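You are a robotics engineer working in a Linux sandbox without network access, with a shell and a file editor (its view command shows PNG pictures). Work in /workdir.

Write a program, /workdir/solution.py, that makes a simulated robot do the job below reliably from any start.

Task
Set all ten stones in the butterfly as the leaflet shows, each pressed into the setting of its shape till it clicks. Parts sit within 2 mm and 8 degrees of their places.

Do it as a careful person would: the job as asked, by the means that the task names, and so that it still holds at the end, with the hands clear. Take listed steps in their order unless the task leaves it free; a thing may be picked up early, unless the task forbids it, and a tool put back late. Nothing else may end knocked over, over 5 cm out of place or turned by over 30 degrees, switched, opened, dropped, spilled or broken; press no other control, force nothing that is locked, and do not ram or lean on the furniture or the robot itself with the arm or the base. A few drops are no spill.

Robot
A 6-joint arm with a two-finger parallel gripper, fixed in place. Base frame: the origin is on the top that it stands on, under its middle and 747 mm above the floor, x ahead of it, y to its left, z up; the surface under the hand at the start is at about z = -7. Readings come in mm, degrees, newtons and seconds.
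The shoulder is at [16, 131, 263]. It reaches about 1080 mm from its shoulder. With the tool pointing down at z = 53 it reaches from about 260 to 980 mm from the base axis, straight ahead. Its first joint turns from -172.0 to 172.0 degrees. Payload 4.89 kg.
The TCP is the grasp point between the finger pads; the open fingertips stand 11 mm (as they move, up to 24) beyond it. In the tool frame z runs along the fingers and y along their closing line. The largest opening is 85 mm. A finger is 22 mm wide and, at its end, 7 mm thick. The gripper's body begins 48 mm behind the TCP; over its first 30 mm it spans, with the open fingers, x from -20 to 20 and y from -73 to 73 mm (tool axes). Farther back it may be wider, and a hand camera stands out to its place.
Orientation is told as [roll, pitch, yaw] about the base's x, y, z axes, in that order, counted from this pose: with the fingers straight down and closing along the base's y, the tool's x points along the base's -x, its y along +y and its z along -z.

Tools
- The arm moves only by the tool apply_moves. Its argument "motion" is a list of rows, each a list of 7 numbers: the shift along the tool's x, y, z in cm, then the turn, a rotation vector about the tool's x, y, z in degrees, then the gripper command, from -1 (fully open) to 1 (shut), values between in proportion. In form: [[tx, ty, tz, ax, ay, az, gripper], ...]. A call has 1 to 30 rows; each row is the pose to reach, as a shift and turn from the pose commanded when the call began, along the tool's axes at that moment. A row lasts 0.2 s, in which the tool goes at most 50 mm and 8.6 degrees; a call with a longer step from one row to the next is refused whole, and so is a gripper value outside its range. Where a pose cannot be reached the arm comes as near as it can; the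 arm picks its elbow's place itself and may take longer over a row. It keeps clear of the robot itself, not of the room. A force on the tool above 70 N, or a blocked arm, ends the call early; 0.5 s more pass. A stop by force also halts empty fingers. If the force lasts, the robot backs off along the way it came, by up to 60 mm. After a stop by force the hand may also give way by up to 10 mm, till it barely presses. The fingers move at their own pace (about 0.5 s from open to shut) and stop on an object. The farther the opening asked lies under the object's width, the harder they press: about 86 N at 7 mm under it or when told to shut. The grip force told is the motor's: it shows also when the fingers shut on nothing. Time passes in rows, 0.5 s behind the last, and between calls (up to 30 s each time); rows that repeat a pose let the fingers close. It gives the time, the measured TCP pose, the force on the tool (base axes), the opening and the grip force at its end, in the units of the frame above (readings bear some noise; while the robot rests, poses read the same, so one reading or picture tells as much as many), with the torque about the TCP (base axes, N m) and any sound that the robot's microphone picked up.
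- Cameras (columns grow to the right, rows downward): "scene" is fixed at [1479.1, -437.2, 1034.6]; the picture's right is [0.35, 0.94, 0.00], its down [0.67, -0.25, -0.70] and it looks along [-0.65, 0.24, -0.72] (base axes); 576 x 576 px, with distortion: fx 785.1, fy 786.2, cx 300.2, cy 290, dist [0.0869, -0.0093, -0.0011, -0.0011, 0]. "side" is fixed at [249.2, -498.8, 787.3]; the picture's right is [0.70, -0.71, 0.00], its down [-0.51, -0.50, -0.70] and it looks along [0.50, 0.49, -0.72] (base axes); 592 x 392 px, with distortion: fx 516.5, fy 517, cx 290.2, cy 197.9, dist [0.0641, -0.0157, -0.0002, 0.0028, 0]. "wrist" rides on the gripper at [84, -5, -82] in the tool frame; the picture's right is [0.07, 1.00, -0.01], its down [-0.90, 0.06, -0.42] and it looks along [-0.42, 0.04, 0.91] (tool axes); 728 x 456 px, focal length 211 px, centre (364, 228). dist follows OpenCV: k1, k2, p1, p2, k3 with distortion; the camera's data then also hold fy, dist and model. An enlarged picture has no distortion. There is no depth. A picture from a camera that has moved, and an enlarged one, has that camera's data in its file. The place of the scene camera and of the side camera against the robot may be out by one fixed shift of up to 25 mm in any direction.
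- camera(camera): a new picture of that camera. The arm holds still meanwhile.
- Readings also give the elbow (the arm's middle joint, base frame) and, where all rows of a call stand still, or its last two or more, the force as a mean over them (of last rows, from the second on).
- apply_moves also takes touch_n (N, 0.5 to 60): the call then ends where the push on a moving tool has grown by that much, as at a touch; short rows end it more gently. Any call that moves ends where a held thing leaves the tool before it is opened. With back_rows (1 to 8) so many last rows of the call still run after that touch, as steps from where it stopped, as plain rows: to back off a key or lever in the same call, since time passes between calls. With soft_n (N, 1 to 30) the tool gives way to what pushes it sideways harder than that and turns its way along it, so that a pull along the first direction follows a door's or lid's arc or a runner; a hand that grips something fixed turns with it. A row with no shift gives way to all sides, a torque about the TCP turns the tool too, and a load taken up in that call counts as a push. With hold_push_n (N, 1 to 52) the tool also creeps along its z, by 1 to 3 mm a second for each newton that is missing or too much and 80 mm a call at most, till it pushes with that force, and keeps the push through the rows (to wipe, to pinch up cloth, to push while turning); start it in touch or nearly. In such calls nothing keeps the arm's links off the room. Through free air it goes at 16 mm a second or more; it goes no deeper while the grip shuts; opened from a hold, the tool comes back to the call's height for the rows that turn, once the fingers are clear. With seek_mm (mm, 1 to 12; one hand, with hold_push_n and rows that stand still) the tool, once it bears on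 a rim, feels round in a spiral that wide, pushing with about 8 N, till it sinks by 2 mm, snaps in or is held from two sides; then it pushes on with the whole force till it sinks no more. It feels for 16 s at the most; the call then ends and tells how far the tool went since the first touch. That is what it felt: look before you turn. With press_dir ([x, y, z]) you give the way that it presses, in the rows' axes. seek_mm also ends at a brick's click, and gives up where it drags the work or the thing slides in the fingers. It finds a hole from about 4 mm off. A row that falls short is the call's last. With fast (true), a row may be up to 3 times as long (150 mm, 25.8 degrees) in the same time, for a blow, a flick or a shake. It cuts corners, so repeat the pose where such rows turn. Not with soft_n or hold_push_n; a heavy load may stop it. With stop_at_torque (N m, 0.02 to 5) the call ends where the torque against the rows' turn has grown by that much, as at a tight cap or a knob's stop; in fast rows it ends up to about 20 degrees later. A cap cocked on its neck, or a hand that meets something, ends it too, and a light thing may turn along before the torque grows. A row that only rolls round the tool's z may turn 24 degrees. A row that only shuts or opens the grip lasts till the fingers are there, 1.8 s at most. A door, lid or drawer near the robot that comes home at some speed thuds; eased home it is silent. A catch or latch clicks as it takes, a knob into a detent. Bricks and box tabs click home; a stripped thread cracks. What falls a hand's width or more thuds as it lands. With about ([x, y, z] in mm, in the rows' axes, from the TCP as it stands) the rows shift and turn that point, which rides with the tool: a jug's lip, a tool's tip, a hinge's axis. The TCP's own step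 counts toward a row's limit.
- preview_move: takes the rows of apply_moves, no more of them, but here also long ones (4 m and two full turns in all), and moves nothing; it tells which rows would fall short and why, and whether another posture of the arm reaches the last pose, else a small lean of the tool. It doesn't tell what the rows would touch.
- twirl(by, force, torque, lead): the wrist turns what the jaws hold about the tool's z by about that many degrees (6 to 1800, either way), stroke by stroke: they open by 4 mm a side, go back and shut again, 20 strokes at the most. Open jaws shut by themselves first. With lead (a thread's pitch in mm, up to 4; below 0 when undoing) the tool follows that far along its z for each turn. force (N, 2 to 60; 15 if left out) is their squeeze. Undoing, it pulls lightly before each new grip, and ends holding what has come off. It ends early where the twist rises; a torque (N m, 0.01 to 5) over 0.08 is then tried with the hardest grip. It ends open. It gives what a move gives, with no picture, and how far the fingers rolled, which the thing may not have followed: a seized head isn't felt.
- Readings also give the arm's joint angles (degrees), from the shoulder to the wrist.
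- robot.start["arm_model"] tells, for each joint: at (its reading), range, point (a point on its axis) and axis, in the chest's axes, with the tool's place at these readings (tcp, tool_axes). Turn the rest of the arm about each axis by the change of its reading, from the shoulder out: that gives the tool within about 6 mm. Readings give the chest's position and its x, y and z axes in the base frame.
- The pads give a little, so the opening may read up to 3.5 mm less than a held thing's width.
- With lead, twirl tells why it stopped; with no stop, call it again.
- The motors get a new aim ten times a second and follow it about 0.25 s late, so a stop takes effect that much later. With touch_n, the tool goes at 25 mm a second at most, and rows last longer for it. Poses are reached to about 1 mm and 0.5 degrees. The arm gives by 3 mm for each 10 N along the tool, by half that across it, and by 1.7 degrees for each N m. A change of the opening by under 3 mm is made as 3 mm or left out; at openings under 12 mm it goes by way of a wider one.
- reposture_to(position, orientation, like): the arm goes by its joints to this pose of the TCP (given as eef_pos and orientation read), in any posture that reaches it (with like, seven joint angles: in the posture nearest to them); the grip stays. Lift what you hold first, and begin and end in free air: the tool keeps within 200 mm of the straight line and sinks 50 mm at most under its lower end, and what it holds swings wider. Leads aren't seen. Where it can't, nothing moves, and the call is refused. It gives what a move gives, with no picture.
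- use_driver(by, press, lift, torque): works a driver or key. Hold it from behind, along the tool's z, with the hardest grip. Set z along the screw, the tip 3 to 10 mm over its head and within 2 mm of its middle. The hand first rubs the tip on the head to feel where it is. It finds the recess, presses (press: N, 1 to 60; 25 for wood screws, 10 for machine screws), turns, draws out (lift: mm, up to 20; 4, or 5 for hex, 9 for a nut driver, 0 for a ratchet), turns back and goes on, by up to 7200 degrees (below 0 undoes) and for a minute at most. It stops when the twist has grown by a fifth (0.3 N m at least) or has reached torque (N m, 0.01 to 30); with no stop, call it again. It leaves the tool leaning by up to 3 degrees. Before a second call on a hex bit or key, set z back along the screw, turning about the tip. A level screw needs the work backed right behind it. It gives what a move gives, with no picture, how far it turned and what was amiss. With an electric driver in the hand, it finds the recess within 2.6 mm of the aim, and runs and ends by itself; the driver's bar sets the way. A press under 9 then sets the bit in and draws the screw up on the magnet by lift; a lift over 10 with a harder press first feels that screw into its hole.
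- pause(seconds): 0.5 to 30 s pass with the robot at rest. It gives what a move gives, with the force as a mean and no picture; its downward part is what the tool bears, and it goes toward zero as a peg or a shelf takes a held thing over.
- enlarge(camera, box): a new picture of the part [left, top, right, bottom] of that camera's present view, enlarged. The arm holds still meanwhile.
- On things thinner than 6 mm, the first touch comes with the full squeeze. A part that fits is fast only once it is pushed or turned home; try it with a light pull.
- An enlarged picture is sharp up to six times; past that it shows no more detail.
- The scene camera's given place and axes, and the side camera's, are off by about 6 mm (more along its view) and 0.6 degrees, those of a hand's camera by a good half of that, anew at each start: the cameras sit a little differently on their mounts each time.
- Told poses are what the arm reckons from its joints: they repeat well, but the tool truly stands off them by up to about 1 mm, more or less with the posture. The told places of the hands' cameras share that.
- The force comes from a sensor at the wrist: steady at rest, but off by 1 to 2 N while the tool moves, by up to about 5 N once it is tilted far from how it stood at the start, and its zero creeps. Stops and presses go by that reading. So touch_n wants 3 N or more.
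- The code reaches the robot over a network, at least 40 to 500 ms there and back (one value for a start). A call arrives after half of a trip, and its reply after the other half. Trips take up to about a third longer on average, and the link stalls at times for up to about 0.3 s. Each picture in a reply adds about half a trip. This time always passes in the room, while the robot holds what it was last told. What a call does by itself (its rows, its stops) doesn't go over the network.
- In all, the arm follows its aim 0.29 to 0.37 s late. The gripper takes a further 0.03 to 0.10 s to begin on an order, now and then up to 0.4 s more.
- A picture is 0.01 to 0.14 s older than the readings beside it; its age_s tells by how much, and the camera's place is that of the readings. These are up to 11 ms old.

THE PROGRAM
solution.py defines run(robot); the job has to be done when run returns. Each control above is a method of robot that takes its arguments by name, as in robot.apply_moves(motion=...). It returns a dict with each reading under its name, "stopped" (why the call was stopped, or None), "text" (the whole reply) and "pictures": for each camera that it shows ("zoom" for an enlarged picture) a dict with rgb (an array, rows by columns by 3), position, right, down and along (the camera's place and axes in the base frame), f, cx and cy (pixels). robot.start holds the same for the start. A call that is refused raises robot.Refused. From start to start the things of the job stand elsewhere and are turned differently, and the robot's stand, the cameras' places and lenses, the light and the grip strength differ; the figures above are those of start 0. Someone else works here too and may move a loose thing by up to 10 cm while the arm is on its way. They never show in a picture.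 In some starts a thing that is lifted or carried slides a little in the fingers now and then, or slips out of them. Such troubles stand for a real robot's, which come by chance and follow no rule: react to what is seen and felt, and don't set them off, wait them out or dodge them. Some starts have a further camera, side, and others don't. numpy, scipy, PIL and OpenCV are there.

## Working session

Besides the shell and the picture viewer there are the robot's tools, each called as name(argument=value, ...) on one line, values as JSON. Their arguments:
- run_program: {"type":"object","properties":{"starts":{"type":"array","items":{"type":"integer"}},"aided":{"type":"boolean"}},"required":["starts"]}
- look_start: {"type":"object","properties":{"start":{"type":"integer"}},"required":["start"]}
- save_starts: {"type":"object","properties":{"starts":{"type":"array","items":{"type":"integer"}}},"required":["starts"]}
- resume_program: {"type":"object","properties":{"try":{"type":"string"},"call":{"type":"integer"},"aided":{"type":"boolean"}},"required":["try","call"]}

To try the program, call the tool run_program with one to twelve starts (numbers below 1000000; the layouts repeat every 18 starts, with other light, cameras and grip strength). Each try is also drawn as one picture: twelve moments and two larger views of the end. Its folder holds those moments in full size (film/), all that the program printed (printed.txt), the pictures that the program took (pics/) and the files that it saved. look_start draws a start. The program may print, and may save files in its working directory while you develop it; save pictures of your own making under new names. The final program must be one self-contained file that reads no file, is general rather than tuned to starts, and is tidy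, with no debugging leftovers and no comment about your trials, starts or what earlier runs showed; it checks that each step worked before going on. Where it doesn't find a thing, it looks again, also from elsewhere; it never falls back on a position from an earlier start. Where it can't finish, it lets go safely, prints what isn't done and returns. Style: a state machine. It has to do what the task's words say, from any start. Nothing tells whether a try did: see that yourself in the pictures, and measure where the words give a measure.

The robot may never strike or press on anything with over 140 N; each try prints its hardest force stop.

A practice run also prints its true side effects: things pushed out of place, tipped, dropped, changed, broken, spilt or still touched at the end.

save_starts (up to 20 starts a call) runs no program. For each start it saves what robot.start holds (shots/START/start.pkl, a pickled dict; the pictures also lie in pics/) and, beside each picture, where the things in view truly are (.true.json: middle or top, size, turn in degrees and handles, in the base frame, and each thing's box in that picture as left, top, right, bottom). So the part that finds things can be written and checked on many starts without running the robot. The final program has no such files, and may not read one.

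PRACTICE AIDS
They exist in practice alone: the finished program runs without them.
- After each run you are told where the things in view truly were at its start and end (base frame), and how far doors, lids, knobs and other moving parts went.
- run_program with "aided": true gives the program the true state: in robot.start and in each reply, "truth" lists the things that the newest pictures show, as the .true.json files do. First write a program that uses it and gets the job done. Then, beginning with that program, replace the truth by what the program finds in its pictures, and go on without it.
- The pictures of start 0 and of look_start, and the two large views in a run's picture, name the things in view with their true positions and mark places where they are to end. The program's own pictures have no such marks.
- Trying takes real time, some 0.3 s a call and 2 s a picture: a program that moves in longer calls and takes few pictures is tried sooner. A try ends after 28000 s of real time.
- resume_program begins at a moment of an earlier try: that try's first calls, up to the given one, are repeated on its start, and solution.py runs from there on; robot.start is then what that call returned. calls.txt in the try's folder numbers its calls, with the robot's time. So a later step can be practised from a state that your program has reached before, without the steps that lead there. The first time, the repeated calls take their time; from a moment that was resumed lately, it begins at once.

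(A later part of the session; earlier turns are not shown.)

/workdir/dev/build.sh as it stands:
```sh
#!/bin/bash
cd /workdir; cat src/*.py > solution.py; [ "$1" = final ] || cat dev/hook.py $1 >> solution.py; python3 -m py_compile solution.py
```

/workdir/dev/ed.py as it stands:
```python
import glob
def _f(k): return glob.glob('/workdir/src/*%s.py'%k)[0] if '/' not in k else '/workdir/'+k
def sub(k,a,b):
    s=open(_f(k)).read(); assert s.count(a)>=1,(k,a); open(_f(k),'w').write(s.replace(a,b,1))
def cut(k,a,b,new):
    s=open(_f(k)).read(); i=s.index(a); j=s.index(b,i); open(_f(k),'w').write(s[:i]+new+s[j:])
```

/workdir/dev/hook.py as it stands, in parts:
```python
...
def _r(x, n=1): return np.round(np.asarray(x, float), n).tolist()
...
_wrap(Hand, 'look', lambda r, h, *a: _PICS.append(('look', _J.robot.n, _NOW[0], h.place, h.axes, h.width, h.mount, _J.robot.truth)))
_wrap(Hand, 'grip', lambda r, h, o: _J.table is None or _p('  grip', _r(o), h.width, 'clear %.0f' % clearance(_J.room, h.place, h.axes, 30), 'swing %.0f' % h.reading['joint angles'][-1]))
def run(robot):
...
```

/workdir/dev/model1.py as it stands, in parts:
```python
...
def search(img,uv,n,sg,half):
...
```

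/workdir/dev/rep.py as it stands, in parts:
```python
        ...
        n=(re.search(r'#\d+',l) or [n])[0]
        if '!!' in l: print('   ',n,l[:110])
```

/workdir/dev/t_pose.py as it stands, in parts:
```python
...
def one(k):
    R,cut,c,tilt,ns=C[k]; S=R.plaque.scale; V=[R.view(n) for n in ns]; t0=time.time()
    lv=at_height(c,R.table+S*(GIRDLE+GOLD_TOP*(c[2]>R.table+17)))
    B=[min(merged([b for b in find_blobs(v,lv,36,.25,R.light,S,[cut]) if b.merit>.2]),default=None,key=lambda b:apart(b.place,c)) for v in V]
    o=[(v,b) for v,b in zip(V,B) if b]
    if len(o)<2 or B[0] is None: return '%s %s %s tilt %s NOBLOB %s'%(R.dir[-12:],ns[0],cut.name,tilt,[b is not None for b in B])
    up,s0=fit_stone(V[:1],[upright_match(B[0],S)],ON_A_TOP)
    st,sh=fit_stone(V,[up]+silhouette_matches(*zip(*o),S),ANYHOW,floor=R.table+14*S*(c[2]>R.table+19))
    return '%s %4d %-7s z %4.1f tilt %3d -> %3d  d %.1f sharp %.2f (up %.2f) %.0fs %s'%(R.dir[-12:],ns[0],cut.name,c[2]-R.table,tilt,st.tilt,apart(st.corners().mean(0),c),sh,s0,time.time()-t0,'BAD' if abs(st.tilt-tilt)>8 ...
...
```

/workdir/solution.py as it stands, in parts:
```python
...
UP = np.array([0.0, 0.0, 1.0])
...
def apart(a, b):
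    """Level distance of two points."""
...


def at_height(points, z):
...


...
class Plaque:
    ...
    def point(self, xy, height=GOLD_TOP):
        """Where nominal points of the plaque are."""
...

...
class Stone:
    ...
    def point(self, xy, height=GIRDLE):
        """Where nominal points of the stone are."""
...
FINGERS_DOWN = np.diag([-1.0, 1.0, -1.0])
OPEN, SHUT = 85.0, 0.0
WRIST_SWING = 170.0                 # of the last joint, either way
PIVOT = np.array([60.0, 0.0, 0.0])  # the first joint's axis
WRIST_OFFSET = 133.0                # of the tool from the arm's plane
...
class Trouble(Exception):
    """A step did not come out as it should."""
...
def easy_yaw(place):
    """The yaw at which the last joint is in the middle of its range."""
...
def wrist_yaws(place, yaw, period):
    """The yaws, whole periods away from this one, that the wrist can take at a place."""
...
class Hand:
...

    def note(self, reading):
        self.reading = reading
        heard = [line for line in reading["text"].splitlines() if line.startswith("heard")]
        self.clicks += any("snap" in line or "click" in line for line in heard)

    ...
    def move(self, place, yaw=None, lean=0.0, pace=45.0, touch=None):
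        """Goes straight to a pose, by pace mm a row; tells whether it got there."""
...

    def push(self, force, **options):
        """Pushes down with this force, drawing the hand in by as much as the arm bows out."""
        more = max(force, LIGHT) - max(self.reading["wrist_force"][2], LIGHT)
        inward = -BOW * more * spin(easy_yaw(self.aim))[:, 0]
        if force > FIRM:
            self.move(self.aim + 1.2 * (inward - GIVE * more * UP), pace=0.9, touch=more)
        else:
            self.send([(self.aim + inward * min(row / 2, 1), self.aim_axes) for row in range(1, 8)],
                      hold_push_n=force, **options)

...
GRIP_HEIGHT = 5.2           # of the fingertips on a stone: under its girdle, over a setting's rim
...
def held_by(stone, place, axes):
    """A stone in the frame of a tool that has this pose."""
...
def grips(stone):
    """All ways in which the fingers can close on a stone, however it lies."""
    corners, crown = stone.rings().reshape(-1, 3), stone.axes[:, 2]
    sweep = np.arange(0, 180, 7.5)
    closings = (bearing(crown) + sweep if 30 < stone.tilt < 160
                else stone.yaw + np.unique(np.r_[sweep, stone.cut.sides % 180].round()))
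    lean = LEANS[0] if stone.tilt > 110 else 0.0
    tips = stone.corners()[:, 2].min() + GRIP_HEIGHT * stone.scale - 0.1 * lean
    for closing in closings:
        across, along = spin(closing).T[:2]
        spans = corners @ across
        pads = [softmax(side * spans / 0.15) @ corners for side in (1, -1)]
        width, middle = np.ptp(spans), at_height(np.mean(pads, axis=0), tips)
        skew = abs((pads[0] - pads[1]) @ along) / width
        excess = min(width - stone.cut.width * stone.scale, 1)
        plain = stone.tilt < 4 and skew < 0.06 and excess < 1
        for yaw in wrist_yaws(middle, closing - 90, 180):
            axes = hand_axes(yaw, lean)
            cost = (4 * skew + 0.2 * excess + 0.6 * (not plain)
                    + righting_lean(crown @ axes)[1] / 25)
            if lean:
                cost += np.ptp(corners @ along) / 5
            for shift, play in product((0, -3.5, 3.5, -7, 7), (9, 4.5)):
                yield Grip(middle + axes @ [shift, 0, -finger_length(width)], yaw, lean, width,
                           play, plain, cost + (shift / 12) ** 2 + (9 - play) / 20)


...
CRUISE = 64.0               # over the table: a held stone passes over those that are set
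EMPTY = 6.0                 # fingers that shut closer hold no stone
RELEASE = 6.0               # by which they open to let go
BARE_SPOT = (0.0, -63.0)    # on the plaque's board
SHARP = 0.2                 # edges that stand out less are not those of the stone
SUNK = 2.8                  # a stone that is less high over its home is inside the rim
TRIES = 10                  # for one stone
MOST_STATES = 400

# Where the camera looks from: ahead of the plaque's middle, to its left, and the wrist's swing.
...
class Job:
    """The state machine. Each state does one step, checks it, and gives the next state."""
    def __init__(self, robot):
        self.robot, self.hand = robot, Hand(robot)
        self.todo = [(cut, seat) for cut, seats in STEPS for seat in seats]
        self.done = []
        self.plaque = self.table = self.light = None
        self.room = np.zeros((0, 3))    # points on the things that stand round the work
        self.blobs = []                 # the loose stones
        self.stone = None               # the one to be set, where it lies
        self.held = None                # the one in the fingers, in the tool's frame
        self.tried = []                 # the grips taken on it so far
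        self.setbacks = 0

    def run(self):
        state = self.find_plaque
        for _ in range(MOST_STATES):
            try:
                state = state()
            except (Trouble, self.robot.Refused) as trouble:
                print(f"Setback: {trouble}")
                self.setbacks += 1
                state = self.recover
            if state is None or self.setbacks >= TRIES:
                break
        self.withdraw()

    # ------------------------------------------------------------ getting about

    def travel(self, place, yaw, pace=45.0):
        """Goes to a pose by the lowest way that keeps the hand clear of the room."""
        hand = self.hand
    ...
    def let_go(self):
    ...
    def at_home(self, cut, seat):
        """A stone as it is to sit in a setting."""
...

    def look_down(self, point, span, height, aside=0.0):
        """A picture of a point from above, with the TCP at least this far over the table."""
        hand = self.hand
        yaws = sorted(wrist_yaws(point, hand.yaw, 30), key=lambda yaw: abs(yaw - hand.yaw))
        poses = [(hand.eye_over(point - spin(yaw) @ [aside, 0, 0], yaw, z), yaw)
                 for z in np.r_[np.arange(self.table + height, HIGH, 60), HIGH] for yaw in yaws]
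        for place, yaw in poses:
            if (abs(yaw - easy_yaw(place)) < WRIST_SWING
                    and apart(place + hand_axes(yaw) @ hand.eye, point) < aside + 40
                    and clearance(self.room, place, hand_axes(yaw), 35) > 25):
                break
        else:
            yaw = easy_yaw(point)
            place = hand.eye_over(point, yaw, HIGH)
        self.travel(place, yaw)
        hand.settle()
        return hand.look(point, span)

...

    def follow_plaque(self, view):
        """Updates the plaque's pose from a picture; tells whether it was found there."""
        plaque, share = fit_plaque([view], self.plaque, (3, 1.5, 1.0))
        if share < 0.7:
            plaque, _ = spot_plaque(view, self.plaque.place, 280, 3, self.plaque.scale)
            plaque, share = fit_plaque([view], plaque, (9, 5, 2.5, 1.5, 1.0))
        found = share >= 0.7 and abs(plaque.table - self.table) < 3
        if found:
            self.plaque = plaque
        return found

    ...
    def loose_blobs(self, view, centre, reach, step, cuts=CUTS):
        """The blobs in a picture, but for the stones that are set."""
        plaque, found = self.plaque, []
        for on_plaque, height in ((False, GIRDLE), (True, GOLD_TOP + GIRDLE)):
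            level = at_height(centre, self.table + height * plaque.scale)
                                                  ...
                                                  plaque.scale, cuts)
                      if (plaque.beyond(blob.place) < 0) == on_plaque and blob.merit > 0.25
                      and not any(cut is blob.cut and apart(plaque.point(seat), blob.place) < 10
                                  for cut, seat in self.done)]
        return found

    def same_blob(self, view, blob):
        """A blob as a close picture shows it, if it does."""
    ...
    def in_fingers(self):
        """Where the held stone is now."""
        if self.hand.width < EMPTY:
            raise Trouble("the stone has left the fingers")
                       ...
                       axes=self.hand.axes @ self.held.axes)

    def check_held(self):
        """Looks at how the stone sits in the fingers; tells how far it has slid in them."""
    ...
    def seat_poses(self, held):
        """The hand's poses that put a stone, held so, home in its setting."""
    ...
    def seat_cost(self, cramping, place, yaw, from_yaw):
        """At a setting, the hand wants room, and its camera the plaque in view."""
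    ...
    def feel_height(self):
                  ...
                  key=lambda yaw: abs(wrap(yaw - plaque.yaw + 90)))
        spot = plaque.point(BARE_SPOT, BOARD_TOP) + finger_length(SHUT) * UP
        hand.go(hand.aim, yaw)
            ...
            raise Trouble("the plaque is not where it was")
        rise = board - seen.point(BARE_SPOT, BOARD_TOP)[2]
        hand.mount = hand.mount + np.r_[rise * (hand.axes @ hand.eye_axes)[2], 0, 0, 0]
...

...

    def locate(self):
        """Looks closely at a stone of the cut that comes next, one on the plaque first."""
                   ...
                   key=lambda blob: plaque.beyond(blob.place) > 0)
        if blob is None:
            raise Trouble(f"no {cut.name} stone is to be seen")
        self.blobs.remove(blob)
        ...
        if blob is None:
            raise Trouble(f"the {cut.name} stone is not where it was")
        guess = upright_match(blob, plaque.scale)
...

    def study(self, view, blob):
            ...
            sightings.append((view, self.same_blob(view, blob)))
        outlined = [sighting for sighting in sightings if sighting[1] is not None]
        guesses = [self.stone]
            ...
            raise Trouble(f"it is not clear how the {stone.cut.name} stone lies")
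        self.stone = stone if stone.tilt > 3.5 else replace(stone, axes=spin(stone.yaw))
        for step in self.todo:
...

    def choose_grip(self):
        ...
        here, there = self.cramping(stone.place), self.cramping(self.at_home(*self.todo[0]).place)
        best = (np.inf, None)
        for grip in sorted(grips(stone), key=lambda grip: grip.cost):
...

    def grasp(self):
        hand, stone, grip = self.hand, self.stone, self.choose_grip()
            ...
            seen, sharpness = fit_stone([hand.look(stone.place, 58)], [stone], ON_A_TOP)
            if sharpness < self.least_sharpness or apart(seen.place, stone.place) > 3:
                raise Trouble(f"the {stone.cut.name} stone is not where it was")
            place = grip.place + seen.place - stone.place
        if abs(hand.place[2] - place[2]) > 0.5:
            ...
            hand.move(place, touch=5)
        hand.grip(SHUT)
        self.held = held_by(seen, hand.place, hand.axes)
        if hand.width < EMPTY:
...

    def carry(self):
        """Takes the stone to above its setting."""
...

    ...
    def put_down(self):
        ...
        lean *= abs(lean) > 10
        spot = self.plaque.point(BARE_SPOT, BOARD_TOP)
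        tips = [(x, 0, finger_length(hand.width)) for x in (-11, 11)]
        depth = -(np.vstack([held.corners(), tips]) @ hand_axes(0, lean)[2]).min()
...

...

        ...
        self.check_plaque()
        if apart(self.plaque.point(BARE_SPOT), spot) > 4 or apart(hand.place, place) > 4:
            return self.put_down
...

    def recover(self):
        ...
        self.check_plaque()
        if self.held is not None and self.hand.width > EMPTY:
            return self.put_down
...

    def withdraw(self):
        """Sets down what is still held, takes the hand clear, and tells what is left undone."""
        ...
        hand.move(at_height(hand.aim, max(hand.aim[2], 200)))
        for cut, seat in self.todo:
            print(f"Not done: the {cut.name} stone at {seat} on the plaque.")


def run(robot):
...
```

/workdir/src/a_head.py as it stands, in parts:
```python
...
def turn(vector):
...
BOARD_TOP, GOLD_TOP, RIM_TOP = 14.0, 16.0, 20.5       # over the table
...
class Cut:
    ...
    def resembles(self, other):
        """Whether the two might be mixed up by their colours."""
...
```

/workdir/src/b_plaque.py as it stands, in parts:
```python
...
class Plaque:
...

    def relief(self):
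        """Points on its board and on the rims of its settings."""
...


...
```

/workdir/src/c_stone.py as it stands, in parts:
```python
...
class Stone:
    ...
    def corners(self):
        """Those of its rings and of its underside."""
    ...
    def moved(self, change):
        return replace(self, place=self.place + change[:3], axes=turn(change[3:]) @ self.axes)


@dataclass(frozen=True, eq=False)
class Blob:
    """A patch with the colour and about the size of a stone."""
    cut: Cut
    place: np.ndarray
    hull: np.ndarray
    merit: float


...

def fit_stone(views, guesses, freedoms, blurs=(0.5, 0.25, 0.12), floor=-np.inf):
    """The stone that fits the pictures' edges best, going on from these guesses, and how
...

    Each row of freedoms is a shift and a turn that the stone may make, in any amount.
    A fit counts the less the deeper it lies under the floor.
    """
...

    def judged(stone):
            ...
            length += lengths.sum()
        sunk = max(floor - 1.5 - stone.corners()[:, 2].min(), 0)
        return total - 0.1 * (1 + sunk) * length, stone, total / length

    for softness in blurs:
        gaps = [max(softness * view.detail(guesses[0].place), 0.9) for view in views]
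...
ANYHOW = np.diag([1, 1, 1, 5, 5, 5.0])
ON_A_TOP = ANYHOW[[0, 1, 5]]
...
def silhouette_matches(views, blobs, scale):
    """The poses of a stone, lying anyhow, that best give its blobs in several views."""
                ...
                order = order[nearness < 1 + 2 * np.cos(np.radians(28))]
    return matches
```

View /tmp/m.png

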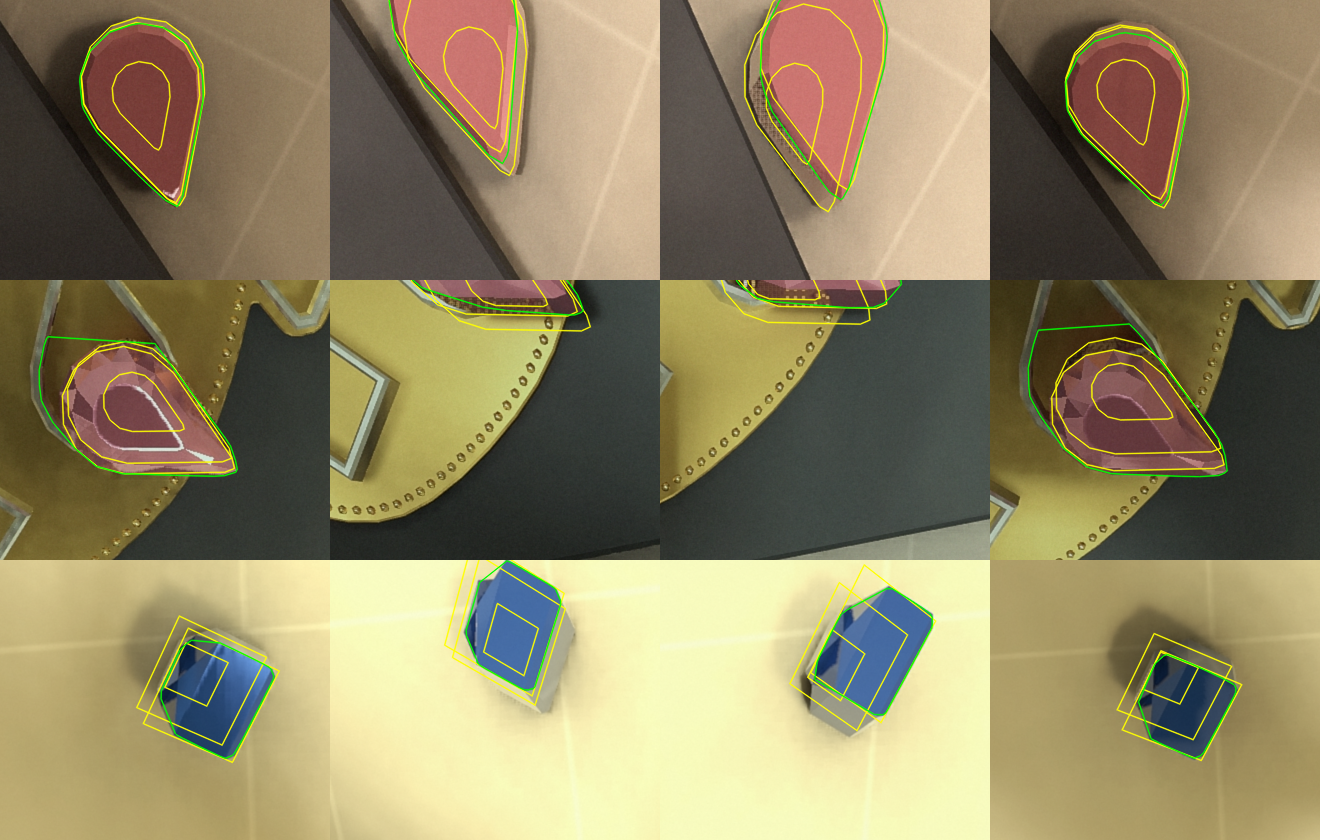

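```bash
cd /workdir && python3 - <<'E'
exec(open('dev/ed.py').read())
sub('stone','''        return replace(self, place=self.place + change[:3], axes=turn(change[3:]) @ self.axes)
''','''        return replace(self, place=self.place + change[:3], axes=turn(change[3:]) @ self.axes)

    @property
    def lowest(self):
        return self.corners()[:, 2].min()

    def resting(self, floor, eye):
        """The stone moved along the line of sight till it rests on a floor."""
        ray = eye - self.place
        return replace(self, place=self.place + ray * (floor - self.lowest) / ray[2])
''')
sub('stone','blurs=(0.5, 0.25, 0.12), floor=-np.inf):','floors=(-np.inf, np.inf)):')
sub('stone','for softness in blurs:','for softness in (0.5, 0.25, 0.12):')
sub('stone','the deeper it lies under the floor.','the farther its lowest point is outside the range of floors.')
sub('stone','''        sunk = max(floor - 1.5 - stone.corners()[:, 2].min(), 0)
        return total - 0.1 * (1 + sunk) * length, stone, total / length
''','''        astray = max(abs(stone.lowest - np.clip(stone.lowest, *floors)) - 1.2, 0)
        return total - 0.1 * (1 + astray) * length, stone, total / length
''')
sub('take','stone.corners()[:, 2].min()','stone.lowest')
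sub('stone','''    return matches
''','''    return matches


def fit_anyhow(views, blobs, upright, floors):
    """As fit_stone, for a stone that may lie in any way; a blob is None where none was seen."""
    eye, guesses = views[0].place, []
    outlined = [(view, blob) for view, blob in zip(views, blobs) if blob is not None]
    if len(outlined) > 1:
        guesses = [match.resting(np.clip(match.lowest, *floors), eye)
                   for match in silhouette_matches(*zip(*outlined), upright.scale)]
    for floor in np.arange(floors[0], floors[1] + 1, 2.0):
        raised = upright.resting(floor, eye)
        starts = [raised.moved(np.array(amounts) @ ON_A_TOP)
                  for amounts in product((-1.5, 1.5), (-1.5, 1.5), (0,))]
        guesses.append(fit_stone(views[:1], [raised] + starts, ON_A_TOP)[0])
    return fit_stone(views, guesses, ANYHOW, floors)
''')
sub('plaque','''    def relief(self):''','''    def floors(self, point):
        """The lowest and the highest top that a stone at this point may rest on."""
        beyond = self.beyond(point)
        return self.table + self.scale * np.array([BOARD_TOP * (beyond < -8),
                                                   RIM_TOP * (beyond < 3)])

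    def relief(self):''')
sub('dev/t_pose.py','fit_stone(V,[up]+silhouette_matches(*zip(*o),S),ANYHOW,floor=R.table+14*S*(c[2]>R.table+19))','fit_anyhow(V,B,up,R.table+S*np.array([14*(c[2]>R.table+19),20.5*(c[2]>R.table+14)]))')
E
OMP_NUM_THREADS=1 python3 dev/t_pose.py all > /tmp/o.txt; wc -l /tmp/o.txt; awk '/BAD|NOBLOB/ || $13<0.33' /tmp/o.txt
```

```text
64 /tmp/o.txt
s/021_start1  437 square  z 21.4 tilt  90 ->  84  d 1.5 sharp 0.26 (up 0.17) 11s 
/021_start13  444 drop    z  5.6 tilt 180 -> 166  d 3.5 sharp 0.27 (up 0.15) 10s BAD
/021_start13  456 drop    z  5.6 tilt   0 -> 147  d 11.6 sharp 0.06 (up 0.16) 11s BAD
s/021_start8  408 drop    z 27.9 tilt   5 ->   4  d 2.9 sharp 0.29 (up 0.26) 12s 
s/021_start8  444 round   z 23.9 tilt  90 ->  91  d 1.3 sharp 0.29 (up 0.06) 11s 
s/022_start6  537 square  z  7.9 tilt  90 -> 156  d 1.2 sharp 0.27 (up 0.14) 8s BAD
s/022_start9  482 square  z 25.4 tilt  90 ->  91  d 0.9 sharp 0.31 (up 0.12) 10s 
024_start123  179 long    z  7.9 tilt  90 ->  90  d 0.8 sharp 0.29 (up 0.05) 10s 
024_start123  404 long    z  7.9 tilt  90 ->  90  d 0.7 sharp 0.29 (up 0.01) 10s 
```

```bash
cd /workdir && python3 - <<'E'
exec(open('dev/ed.py').read())
sub('hand','''    def push(''','''    def pinch(self, width):
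        """Closes gently, step by step, on a thing of about this width."""
        wide = self.opening
        for opening in np.arange(width - 1.5, NARROWEST, -3.2):
            self.grip(opening)
            if np.linalg.norm(self.reading["wrist_force"]) > 20:
                break
            if self.reading["gripper_force"] > 8:
                return
        self.grip(wide)
        raise Trouble("the fingers get no hold of the stone")

    def push(''')
sub('hand','''OPEN, SHUT = 85.0, 0.0
''','''OPEN, SHUT = 85.0, 0.0
NARROWEST = 9.0                     # fingers that shut closer hold no stone
''')
sub('hand','''    def note(''','''    @property
    def is_holding(self):
        return self.width > NARROWEST and self.reading["gripper_force"] > 5

    def note(''')
sub('hand','''            if self.reading["gripper_force"] > 8:
''','''            if self.is_holding:
''')
sub('job','''EMPTY = 6.0                 # fingers that shut closer hold no stone
RELEASE = 6.0               # by which they open to let go
BARE_SPOT = (0.0, -63.0)    # on the plaque's board
''','''RELEASE = 6.0               # by which the fingers open to let go
''')
sub('job','''MOST_STATES = 400
''','''MOST_STATES = 500
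BARE_SPOTS = ((0, -63), (-88, -8), (88, -8))    # on the plaque's board
''')
sub('job','plaque.point(BARE_SPOT, BOARD_TOP) + finger','plaque.point(BARE_SPOTS[0], BOARD_TOP) + finger')
sub('job','seen.point(BARE_SPOT,','seen.point(BARE_SPOTS[0],')
sub('job','''        spot = self.plaque.point(BARE_SPOT, BOARD_TOP)
''','''        bare = min(BARE_SPOTS, key=lambda spot: any(
            apart(self.plaque.point(spot), blob.place) < 35 for blob in self.blobs))
        spot = self.plaque.point(bare, BOARD_TOP)
''')
sub('job','self.plaque.point(BARE_SPOT), spot','self.plaque.point(bare), spot')
sub('job','if self.hand.width < EMPTY:','if not self.hand.is_holding:')
sub('job','self.hand.width > EMPTY:','self.hand.is_holding:')
sub('job','hand.width > EMPTY:','hand.is_holding:')
sub('job','''        self.setbacks = 0
''','''        self.doubts = []                # places at which a stone did not show clearly
        self.setbacks = 0
''')
cut('job','''    @property
    def least_sharpness''','    def follow_plaque','''    def doubts_at(self, place):
        return sum(apart(place, other) < 12 for other in self.doubts)

    def check_sharpness(self, stone, sharpness, complaint):
        """A stone that has shown poorly in several looks is in the end taken as it shows."""
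        if sharpness < SHARP * (1 - self.doubts_at(stone.place) / 6):
            self.doubts.append(stone.place)
            raise Trouble(f"the {stone.cut.name} stone {complaint}")

''')
sub('job','''blob.merit > 0.25
                      and not any(cut is blob.cut and apart(plaque.point(seat), blob.place) < 10
                                  for cut, seat in self.done)]
''','''blob.merit > 0.2
                      and not any(apart(plaque.point(seat), blob.place) < 11
                                  for cut, seat in self.done if cut.resembles(blob.cut))]
''')
sub('job','''    def look_down(self, point, span, height, aside=0.0):''','''    def look_down(self, point, span, height, aside=0.0, veer=0.0):''')
sub('job','''        yaws = sorted(wrist_yaws(point, hand.yaw, 30), key=lambda yaw: abs(yaw - hand.yaw))
''','''        yaws = sorted(wrist_yaws(point, hand.yaw, 30), key=lambda yaw: abs(yaw - hand.yaw - veer))
''')
cut('job','    def locate(','        if blob is None:\n            raise Trouble(f"the {cut.name} stone is not','''    def likeliest_blob(self, cut):
        """Takes a stone of this cut from the map: one on the plaque first, and for want of
        any, a surplus one of a like colour."""
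        surplus = Counter(blob.cut for blob in self.blobs) - Counter(cut for cut, _ in self.todo)
        blobs = [blob for blob in self.blobs
                 if blob.cut is cut or blob.cut in surplus and blob.cut.resembles(cut)]
        if not blobs:
            raise Trouble(f"no {cut.name} stone is to be seen")
        blob = min(blobs, key=lambda blob: (self.doubts_at(blob.place), blob.cut is not cut,
                                            blob.merit < 3, self.plaque.beyond(blob.place) > 0))
        self.blobs.remove(blob)
        return replace(blob, cut=cut)

    def locate(self):
        """Looks closely at a stone of the cut that comes next."""
        hand, plaque, cut = self.hand, self.plaque, self.todo[0][0]
        blob = self.likeliest_blob(cut)
        hand.opening = SHUT
        view = self.look_down(blob.place, 75, 110, 35, veer=60 * self.doubts_at(blob.place) % 210)
        place, blob = blob.place, self.same_blob(view, blob)
''')
sub('job','''            raise Trouble(f"the {cut.name} stone is not''','''            self.doubts.append(place)
            raise Trouble(f"the {cut.name} stone is not''')
cut('job','        outlined = [sighting','        self.stone = stone if stone.tilt','''        stone, sharpness = fit_anyhow(*zip(*sightings), self.stone, plaque.floors(blob.place))
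        self.check_sharpness(stone, sharpness, "does not show how it lies")
''')
cut('job','        best = (np.inf, None)','    def grasp(','''        choices = sorted(grips(stone), key=lambda grip: grip.cost)
        seating = {grip: min([9.0] + [self.seat_cost(there, *pose, grip.yaw) for pose in
                                      self.seat_poses(held_by(stone, grip.place, grip.axes))])
                   for grip in choices if grip.plain}
        easiest = min(seating.values(), default=0.0)
        best = (np.inf, None)
        for grip in choices:
            if grip.cost > best[0]:
                break
            cost = (grip.cost + here(grip.place, grip.axes, grip.width + grip.play)
                    + min(seating.get(grip, easiest) - easiest, 1) + abs(grip.yaw - hand.yaw) / 5000
                    + sum(0.7 for other in self.tried
                          if apart(other.place, grip.place) < 9 and abs(other.yaw - grip.yaw) < 12))
            if cost < best[0]:
                best = (cost, grip)
        return best[1]

''')
cut('job','''            if sharpness < self.least_sharpness or''','''            place = grip.place + seen''','''            self.check_sharpness(stone, sharpness * (apart(seen.place, stone.place) < 3),
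                                 "is not where it was")
''')
cut('job','''        hand.grip(SHUT)
        self.held = held_by(seen''','    def carry(','''        hand.pinch(grip.width)
        plain = grip.plain and abs(hand.width - grip.width) < 1.5
        if plain:
            hand.grip(SHUT)
        self.held = held_by(seen, hand.place, hand.axes)
        if not hand.move(hand.aim + 9 * UP, pace=3, touch=10) and hand.is_holding:
            self.let_go()
            raise Trouble(f"the {stone.cut.name} stone does not come up")
        return self.carry if plain and self.check_held() < 3 else self.put_down

''')
sub('take','''    tips = stone.lowest + GRIP_HEIGHT * stone.scale - 0.1 * lean
''','')
sub('take','''        width, middle = np.ptp(spans), at_height(np.mean(pads, axis=0), tips)
''','''        height = GRIP_HEIGHT * stone.scale
        if stone.tilt > 30:
            height = np.clip(min(pad[2] for pad in pads) - 4 - stone.lowest, 1.8, height)
        tips = stone.lowest + max(height, 1.8 - 0.2 * lean)
        width, middle = np.ptp(spans), at_height(np.mean(pads, axis=0), tips)
''')
sub('job','''        self.withdraw()
''','''        try:
            self.withdraw()
        finally:
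            for cut, seat in self.todo:
                print(f"Not done: the {cut.name} stone at {seat} on the plaque.")
''')
sub('job','''200)))
        for cut, seat in self.todo:
            print(f"Not done: the {cut.name} stone at {seat} on the plaque.")
''','''200)))
''')
sub('dev/hook.py',"_r(o), h.width,","_r(o), h.width, 'F', h.reading['gripper_force'], h.reading['wrist_force'],")
E
cat > dev/x_drop.py <<'E'

# ---- practice: let each stone go once on its way
_carry = Job.carry; _dropped = set()
def _dropping(self):
    hand = self.hand; k = len(self.done); rng = np.random.default_rng(int(abs(hand.place[0]) * 10))
    if k in _dropped: return _carry(self)
    _dropped.add(k); home = self.at_home(*self.todo[0]).place
    p = hand.aim + (home - hand.aim) * rng.uniform(0.35, 1); yaw = easy_yaw(p) - 90 + rng.uniform(-15, 15)
    self.travel(at_height(p, self.table + 85), yaw, pace=20)
    hand.move(hand.aim, yaw, rng.uniform(45, 75))
    hand.grip(hand.width + 6); hand.grip(SHUT)
    raise Trouble('DROPPED')
Job.carry = _dropping
E
dev/build.sh dev/x_drop.py; awk 'length>100{print FILENAME": "FNR}' src/*.py; python3 -m pyflakes solution.py 2>&1 | head
cat >> dev/rep.py <<'E'
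    if len(sys.argv)>2:
        st='';o=''
        for l in L:
            if l[0]!=' ':
                st=l.split()[0]
                if st=='PUT_DOWN': o+=' put'
                if st=='PRESS':
                    if o: print('   ',l.split()[1],l.split()[4],o)
                    o=''
            m=re.search(r'fit #(\d+).*? tilt (\S+) sharp (\S+).*?(?:TRUE.*tilt (\d+))?$',l)
            if m and st=='STUDY': o+=' [#%s %.0f/%s %s]'%(m[1],float(m[2]),m[4],m[3])
            if '!!' in l and 'DROPPED' not in l: o+=' !'
E
sed -i "s/if '!!' in l: print/if '!!' in l and 'DROPPED' not in l: print/" dev/rep.py
```

```text
python3.13: No module named pyflakes
```

run_program(starts=[109,110,111,112], aided=true)

```text
start 109: the program ran to its end; ended at 2389 s after 1797 calls; force stops 0; side effects: none; picture: runs/025_start109/film.png
truly, at the start (base frame, mm): butterfly plaque middle [642.0, 63.0, 6.0], turned 10.0 degrees; long stone middle [766.0, -107.0, 3.0], turned -24.0 degrees; hexagon stone middle [542.0, -135.0, 3.0], turned -12.0 degrees; oval stone middle [817.0, 20.0, 3.0], turned -65.0 degrees; oval stone middle [498.0, -101.0, 3.0], turned -71.0 degrees; drop stone middle [716.0, -61.0, 3.0], turned 121.0 degrees; drop stone middle [460.0, 97.0, 3.0], turned -5.0 degrees; round stone middle [388.0, -25.0, 3.0], turned 83.0 degrees; round stone middle [508.0, -187.0, 3.0], turned -91.0 degrees; square stone middle [693.0, -120.0, 3.0], turned -117.0 degrees; square stone middle [798.0, 253.0, 3.0], turned 140.0 degrees; lab beaker middle [377.0, -139.0, 43.0], turned -97.0 degrees
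truly, at the end (base frame, mm): butterfly plaque middle [641.0, 65.0, 6.0], turned 9.0 degrees; long stone middle [643.0, 57.0, 19.0], turned -171.0 degrees; hexagon stone middle [637.0, 96.0, 19.0], turned -111.0 degrees; oval stone middle [598.0, 77.0, 19.0], turned -171.0 degrees; oval stone middle [679.0, 90.0, 19.0], turned 9.0 degrees; drop stone middle [680.0, 42.0, 19.0], turned 9.0 degrees; drop stone middle [612.0, 32.0, 19.0], turned 9.0 degrees; round stone middle [562.0, 100.0, 19.0], turned 54.0 degrees; round stone middle [707.0, 122.0, 19.0], turned 165.0 degrees; square stone middle [714.0, 23.0, 19.0], turned 9.0 degrees; square stone middle [585.0, 3.0, 19.0], turned 99.0 degrees; leaflet middle [549.0, 321.0, 124.0], turned -4.0 degrees; candle cup middle [351.0, 34.0, 17.0], turned 45.0 degrees; toadstool figure middle [349.0, 120.0, 28.0], turned 45.0 degrees; lab beaker middle [377.0, -139.0, 43.0], turned -97.0 degrees; clover figure middle [307.0, 79.0, 29.0], turned 45.0 degrees
Setback: DROPPED
Setback: DROPPED
Setback: DROPPED
Setback: DROPPED
Setback: DROPPED
Setback: DROPPED
Setback: DROPPED
Setback: DROPPED
Setback: stopped in row 5: the held thing left the tool; the commanded pose is now the measured one
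Setback: DROPPED

start 110: the program ran to its end; ended at 3186 s after 1996 calls; force stops 0; side effects: none; picture: runs/025_start110/film.png
truly, at the start (base frame, mm): butterfly plaque middle [658.0, 191.0, 7.0], turned 28.0 degrees; long stone middle [473.0, 7.0, 4.0], turned -30.0 degrees; hexagon stone middle [920.0, 160.0, 4.0], turned 142.0 degrees; oval stone middle [831.0, 266.0, 4.0], turned -37.0 degrees; oval stone middle [584.0, 35.0, 4.0], turned -117.0 degrees; drop stone middle [841.0, 206.0, 4.0], turned -80.0 degrees; drop stone middle [882.0, 3.0, 4.0], turned -59.0 degrees; round stone middle [619.0, -16.0, 4.0], turned -127.0 degrees; round stone middle [545.0, 15.0, 4.0], turned 174.0 degrees; square stone middle [694.0, 30.0, 4.0], turned -18.0 degrees; square stone middle [811.0, -11.0, 4.0], turned -156.0 degrees; candle cup middle [375.0, 136.0, 19.0], turned 50.0 degrees; candle cup middle [412.0, 181.0, 19.0], turned 50.0 degrees; heart figure middle [327.0, 176.0, 30.0], turned 50.0 degrees; clover figure middle [364.0, 221.0, 31.0], turned 50.0 degrees; toadstool figure middle [402.0, 266.0, 30.0], turned 50.0 degrees
truly, at the end (base frame, mm): butterfly plaque middle [659.0, 191.0, 7.0], turned 28.0 degrees; long stone middle [662.0, 184.0, 20.0], turned -153.0 degrees; hexagon stone middle [644.0, 218.0, 20.0], turned 27.0 degrees; oval stone middle [615.0, 189.0, 20.0], turned -152.0 degrees; oval stone middle [685.0, 225.0, 20.0], turned -152.0 degrees; drop stone middle [700.0, 182.0, 20.0], turned 28.0 degrees; drop stone middle [642.0, 152.0, 20.0], turned 28.0 degrees; round stone middle [575.0, 198.0, 20.0], turned -107.0 degrees; round stone middle [700.0, 263.0, 20.0], turned -93.0 degrees; square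 stone middle [737.0, 175.0, 20.0], turned 118.0 degrees; square stone middle [626.0, 117.0, 20.0], turned -152.0 degrees; leaflet middle [753.0, 443.0, 139.0], turned 8.0 degrees; candle cup middle [412.0, 181.0, 19.0], turned 50.0 degrees; clover figure middle [364.0, 221.0, 31.0], turned 50.0 degrees; candle cup middle [375.0, 136.0, 19.0], turned 50.0 degrees; figure rack middle [347.0, 235.0, 7.0], turned 50.0 degrees
Setback: DROPPED
Setback: stopped in row 5: the held thing left the tool; the commanded pose is now the measured one
Setback: DROPPED
Setback: DROPPED
Setback: DROPPED
Setback: DROPPED
Setback: DROPPED
Setback: DROPPED
Setback: DROPPED
Setback: the fingers do not get down to the stone
Setback: the fingers do not get down to the stone
Setback: DROPPED
Setback: DROPPED

start 111: the program ran to its end; ended at 13 s after 11 calls; force stops 0; side effects: none; picture: runs/025_start111/film.png
truly, at the start (base frame, mm): butterfly plaque middle [-17.0, 646.0, 1.0], turned -1.0 degrees; long stone middle [148.0, 457.0, -2.0], turned 36.0 degrees; hexagon stone middle [73.0, 779.0, -2.0], turned -124.0 degrees; oval stone middle [14.0, 766.0, -2.0], turned 46.0 degrees; oval stone middle [83.0, 418.0, -2.0], turned 170.0 degrees; drop stone middle [8.0, 910.0, -2.0], turned -54.0 degrees; drop stone middle [28.0, 435.0, -2.0], turned -154.0 degrees; round stone middle [82.0, 864.0, -2.0], turned 15.0 degrees; round stone middle [15.0, 516.0, -2.0], turned -137.0 degrees; square stone middle [122.0, 741.0, -2.0], turned 22.0 degrees; square stone middle [-18.0, 873.0, -2.0], turned 86.0 degrees; candle middle [-196.0, 350.0, 36.0], turned 86.0 degrees; candle middle [-201.0, 281.0, 36.0], turned 86.0 degrees; star figure middle [-137.0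, 311.0, 27.0], turned 86.0 degrees; fish figure middle [-133.0, 372.0, 22.0], turned 86.0 degrees; number two middle [-141.0, 251.0, 29.0], turned 86.0 degrees
truly, at the end (base frame, mm): butterfly plaque middle [-17.0, 646.0, 1.0], turned -1.0 degrees; long stone middle [148.0, 457.0, -2.0], turned 36.0 degrees; hexagon stone middle [73.0, 779.0, -2.0], turned -124.0 degrees; oval stone middle [14.0, 766.0, -2.0], turned 46.0 degrees; oval stone middle [83.0, 418.0, -2.0], turned 170.0 degrees; drop stone middle [8.0, 910.0, -2.0], turned -54.0 degrees; drop stone middle [28.0, 435.0, -2.0], turned -154.0 degrees; round stone middle [82.0, 864.0, -2.0], turned 15.0 degrees; round stone middle [15.0, 516.0, -2.0], turned -137.0 degrees; square stone middle [122.0, 741.0, -2.0], turned 22.0 degrees; square stone middle [-18.0, 873.0, -2.0], turned 86.0 degrees; candle middle [-196.0, 350.0, 36.0], turned 86.0 degrees; candle middle [-201.0, 281.0, 36.0], turned 86.0 degrees; star figure middle [-137.0, 311.0, 27.0], turned 86.0 degrees; fish figure middle [-133.0, 372.0, 22.0], turned 86.0 degrees; number two middle [-141.0, 251.0, 29.0], turned 86.0 degrees
Setback: the hand fell short
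Setback: the hand fell short
Setback: the hand fell short
Setback: the hand fell short
Setback: the hand fell short
Setback: the hand fell short
Setback: the hand fell short
Setback: the hand fell short
Setback: the hand fell short
Setback: the hand fell short
Not done: the long stone at (0, -8) on the plaque.
Not done: the hexagon stone at (0, 32) on the plaque.
Not done: the oval stone at (-41, 19) on the plaque.
Not done: the oval stone at (41, 19) on the plaque.
Not done: the drop stone at (-34, -28) on the plaque.
Not done: the drop stone at (34, -28) on the plaque.
Not done: the round stone at (-73, 47) on the plaque.
Not done: the round stone at (73, 47) on the plaque.
Not done: the square stone at (-65, -52) on the plaque.
Not done: the square stone at (65, -52) on the plaque.

start 112: the program ran to its end; ended at 2071 s after 1593 calls; force stops 0; side effects: none; picture: runs/025_start112/film.png
truly, at the start (base frame, mm): butterfly plaque middle [666.0, 141.0, 1.0], turned -12.0 degrees; long stone middle [414.0, -35.0, -2.0], turned 141.0 degrees; hexagon stone middle [924.0, -49.0, -2.0], turned -162.0 degrees; oval stone middle [846.0, 186.0, -2.0], turned -147.0 degrees; oval stone middle [732.0, -79.0, -2.0], turned -88.0 degrees; drop stone middle [678.0, -66.0, -2.0], turned -150.0 degrees; drop stone middle [616.0, 7.0, -2.0], turned -30.0 degrees; round stone middle [420.0, 312.0, -2.0], turned -168.0 degrees; round stone middle [491.0, 215.0, -2.0], turned -10.0 degrees; square stone middle [522.0, -5.0, -2.0], turned 45.0 degrees; square stone middle [875.0, 87.0, -2.0], turned 5.0 degrees; lab beaker middle [422.0, 96.0, 38.0], turned 70.0 degrees
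truly, at the end (base frame, mm): butterfly plaque middle [668.0, 142.0, 1.0], turned -12.0 degrees; long stone middle [666.0, 133.0, 15.0], turned -11.0 degrees; hexagon stone middle [675.0, 175.0, 15.0], turned 49.0 degrees; oval stone middle [629.0, 170.0, 15.0], turned 168.0 degrees; oval stone middle [715.0, 153.0, 15.0], turned 168.0 degrees; drop stone middle [626.0, 120.0, 15.0], turned -11.0 degrees; drop stone middle [646.0, 71.0, 13.0], turned -28.0 degrees; round stone middle [420.0, 312.0, -2.0], turned -168.0 degrees; round stone middle [491.0, 215.0, -2.0], turned -10.0 degrees; square stone middle [522.0, -5.0, -2.0], turned 45.0 degrees; square stone middle [875.0, 87.0, -2.0], turned 5.0 degrees; lab beaker middle [422.0, 96.0, 38.0], turned 70.0 degrees; leaflet middle [701.0, 387.0, 128.0], turned -10.0 degrees; toadstool figure middle [320.0, 116.0, 26.0], turned -1.0 degrees; fish figure middle [321.0, 185.0, 23.0], turned -1.0 degrees; candle middle [295.0, 250.0, 38.0], turned -1.0 degrees
Setback: DROPPED
Setback: DROPPED
Setback: DROPPED
Setback: DROPPED
Setback: DROPPED
Setback: DROPPED
Setback: the drop stone is not where it was
Setback: the drop stone is not where it was
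Setback: stopped in row 1: the held thing left the tool; the commanded pose is now the measured one
Setback: the stone has left the fingers
Setback: the drop stone does not come up
Setback: the stone has left the fingers
Setback: the stone has left the fingers
Setback: the drop stone does not come up
Not done: the drop stone at (34, -28) on the plaque.
Not done: the round stone at (-73, 47) on the plaque.
Not done: the round stone at (73, 47) on the plaque.
Not done: the square stone at (-65, -52) on the plaque.
Not done: the square stone at (65, -52) on the plaque.
```

```bash
cd /workdir; python3 dev/rep.py 025 v
```

```text
025_start109 END real=2106 {'calibrate': 1, 'survey': 11, 'put_down': 12, 'study': 21, 'press': 10, 'press_top': 8} snap@ 42 22 22 32 42 42 32 32 22 32 seeks 1 minclear 0
    #286 long  put [#132 0/0 0.66] [#132 0/0 0.68] [#132 0/0 0.61] [#132 0/0 0.47] [#132 0/0 0.65] [#225 0/33 0.08] [#225 0/33 0.05] [#225 0/33 0.05] [#225 0/33 0.06] [#225 33/33 0.46] put [#258 0/0 0.52] [#258 0/0 0.52] [#258 0/0 0.43] [#258 0/0 0.35] [#258 1/0 0.57]
    #449 hexagon  [#397 0/90 0.14] [#397 0/90 0.14] [#397 0/90 0.13] [#397 0/90 0.11] [#397 90/90 0.39] put [#429 0/0 0.49] [#429 0/0 0.48] [#429 0/0 0.44] [#429 0/0 0.33] [#429 1/0 0.48]
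    #576 oval  [#551 0/0 0.53] [#551 0/0 0.55] [#551 0/0 0.42] [#551 0/0 0.15] [#551 0/0 0.49]
    #768 oval  put [#616 0/0 0.54] [#616 0/0 0.44] [#616 0/0 0.09] [#616 0/0 0.19] [#616 1/0 0.54] [#709 0/16 0.19] [#709 0/16 0.19] [#709 0/16 0.22] [#709 0/16 0.23] [#709 15/16 0.53] put [#741 0/0 0.52] [#741 0/0 0.46] [#741 0/0 0.16] [#741 0/0 0.18] [#741 2/0 0.55]
    #922 drop  [#878 0/9 0.23] [#878 0/9 0.24] [#878 0/9 0.23] [#878 0/9 0.16] [#878 9/9 0.61] put
    #1095 drop  [#951 0/0 0.61] [#951 0/0 0.60] [#951 0/0 0.48] [#951 0/0 0.29] [#951 1/0 0.57] [#1043 0/20 0.33] [#1043 0/20 0.36] [#1043 0/20 0.36] [#1043 0/20 0.33] [#1043 20/20 0.51] put [#1075 0/0 0.49] [#1075 0/0 0.43] [#1075 0/0 0.30] [#1075 0/0 0.23] [#1075 1/0 0.59]
    #1423 round  [#1334 0/132 0.16] [#1334 132/132 0.59] put [#1371 0/50 0.03] [#1371 0/50 0.06] [#1371 0/50 0.10] [#1371 0/50 0.11] [#1371 51/50 0.48] put [#1403 0/0 0.69] [#1403 0/0 0.66] [#1403 0/0 0.55] [#1403 0/0 0.38] [#1403 0/0 0.61]
    #1616 square  [#1529 0/90 0.19] [#1529 91/90 0.51] put put [#1587 0/0 0.45] [#1587 0/0 0.43] [#1587 0/0 0.38] [#1587 0/0 0.25] [#1587 0/0 0.53]
    #1778 square  [#1634 0/0 0.43] [#1634 0/0 0.44] [#1634 0/0 0.39] [#1634 0/0 0.29] [#1634 1/0 0.51] [#1726 0/82 0.05] [#1726 0/82 0.05] [#1726 0/82 0.08] [#1726 0/82 0.07] [#1726 83/82 0.43] put [#1758 0/0 0.59] [#1758 0/0 0.58] [#1758 0/0 0.53] [#1758 0/0 0.45] [#1758 1/0 0.53]
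025_start110 END real=2551 {'calibrate': 1, 'survey': 14, 'study': 19, 'put_down': 10, 'press': 10, 'press_top': 10} snap@ 52 52 52 52 52 42 52 52 42 52 seeks 0 minclear -3
    #240   !! carry Trouble('stopped in row 5: the held thing left the tool; the commanded pose is now the measured one
    #1508   !! grasp Trouble('the fingers do not get down to the stone')
    #1582   !! grasp Trouble('the fingers do not get down to the stone')
    #336 long  [#194 0/90 0.02] [#194 90/90 0.51] put [#227 0/0 0.62] [#227 0/0 0.67] [#227 0/0 0.65] [#227 0/0 0.56] [#227 1/0 0.48] ! [#315 0/0 0.65] [#315 0/0 0.69] [#315 0/0 0.65] [#315 0/0 0.48] [#315 1/0 0.50]
    #501 hexagon  [#448 0/90 0.12] [#448 91/90 0.56] put [#481 0/0 0.53] [#481 0/0 0.51] [#481 0/0 0.46] [#481 0/0 0.39] [#481 1/0 0.50]
    #658 oval  [#615 0/7 0.37] [#615 0/7 0.32] [#615 0/7 0.21] [#615 0/7 0.26] [#615 7/7 0.63] put
    #901 oval  [#687 0/0 0.50] [#687 0/0 0.45] [#687 0/0 0.23] [#687 0/0 0.23] [#687 0/0 0.57] [#780 0/161 0.22] [#780 0/161 0.24] [#780 0/161 0.19] [#780 0/161 0.25] [#780 161/161 0.57] put [#814 0/180 0.21] [#814 0/180 0.24] [#814 0/180 0.36] [#814 0/180 0.31] [#814 179/180 0.66] put [#846 0/90 0.06] [#846 0/90 0.07] [#846 0/90 0.08] [#846 0/90 0.13] [#846 90/90 0.48] put [#880 0/0 0.79] [#880 0/0 0.78] [#880 0/0 0.54] [#880 0/0 0.31] [#880 0/0 0.69]
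    #1055 drop  [#1013 0/0 0.55] [#1013 0/0 0.56] [#1013 0/0 0.49] [#1013 0/0 0.31] [#1013 1/0 0.52] put
    #1229 drop  [#1085 0/0 0.80] [#1085 0/0 0.82] [#1085 0/0 0.75] [#1085 0/0 0.46] [#1085 0/0 0.71] [#1177 0/0 0.52] [#1177 0/0 0.56] [#1177 0/0 0.54] [#1177 0/0 0.42] [#1177 0/0 0.51] put [#1208 0/0 0.54] [#1208 0/0 0.53] [#1208 0/0 0.44] [#1208 0/0 0.19] [#1208 0/0 0.53]
    #1389 round  [#1342 0/90 0.11] [#1342 92/90 0.44] put
    #1683 round  [#1418 0/0 0.71] [#1418 0/0 0.72] [#1418 0/0 0.69] [#1418 0/0 0.56] [#1418 1/0 0.62] ! !
    #1842 square  [#1796 0/8 0.28] [#1796 0/8 0.15] [#1796 0/8 0.16] [#1796 0/8 0.19] [#1796 9/8 0.48] put
    #1975 square  [#1870 0/0 0.36] [#1870 0/0 0.34] [#1870 0/0 0.29] [#1870 0/0 0.17] [#1870 1/0 0.49]
025_start111 END real=6 {} snap@  seeks 0 minclear 99
    #1   !! find_plaque Trouble('the hand fell short')
    #2   !! find_plaque Trouble('the hand fell short')
    #3   !! find_plaque Trouble('the hand fell short')
    #4   !! find_plaque Trouble('the hand fell short')
    #5   !! find_plaque Trouble('the hand fell short')
    #6   !! find_plaque Trouble('the hand fell short')
    #7   !! find_plaque Trouble('the hand fell short')
    #8   !! find_plaque Trouble('the hand fell short')
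    #9   !! find_plaque Trouble('the hand fell short')
    #10   !! find_plaque Trouble('the hand fell short')
025_start112 END real=1763 {'calibrate': 1, 'survey': 14, 'study': 16, 'press': 5, 'press_top': 2, 'put_down': 8} snap@ 22 22 32 32 22 seeks 0 minclear 4
    #904   !! grasp Trouble('the drop stone is not where it was')
    #984   !! grasp Trouble('the drop stone is not where it was')
    #1107   !! put_down Trouble('stopped in row 1: the held thing left the tool; the commanded pose is now the measured 
    #1198   !! put_down Trouble('the stone has left the fingers')
    #1317   !! grasp Trouble('the drop stone does not come up')
    #1410   !! put_down Trouble('the stone has left the fingers')
    #1503   !! put_down Trouble('the stone has left the fingers')
    #1590   !! grasp Trouble('the drop stone does not come up')
    #227 long  [#198 0/0 0.39] [#198 0/0 0.47]
    #473 oval  [#451 0/0 0.18] [#451 0/0 0.18] [#451 0/0 0.00] [#451 0/0 0.07] [#451 0/0 0.18] [#451 0/0 0.32] [#451 0/0 0.54] [#451 0/0 0.68] [#451 0/0 0.67] [#451 0/0 0.47] [#451 0/0 0.25] [#451 0/0 0.25] [#451 0/0 0.48]
    #635 oval  [#584 0/14 0.11] [#584 0/14 0.21] [#584 0/14 0.22] [#584 0/14 0.16] [#584 0/14 0.05] [#584 14/14 0.52] put [#615 0/0 0.55] [#615 0/0 0.48] [#615 0/0 0.18] [#615 0/0 0.19] [#615 0/0 0.22] [#615 0/0 0.54]
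    #787 drop  [#745 0/9 0.40] [#745 0/9 0.34] [#745 0/9 0.30] [#745 0/9 0.19] [#745 0/9 0.13] [#745 8/9 0.53] put
```

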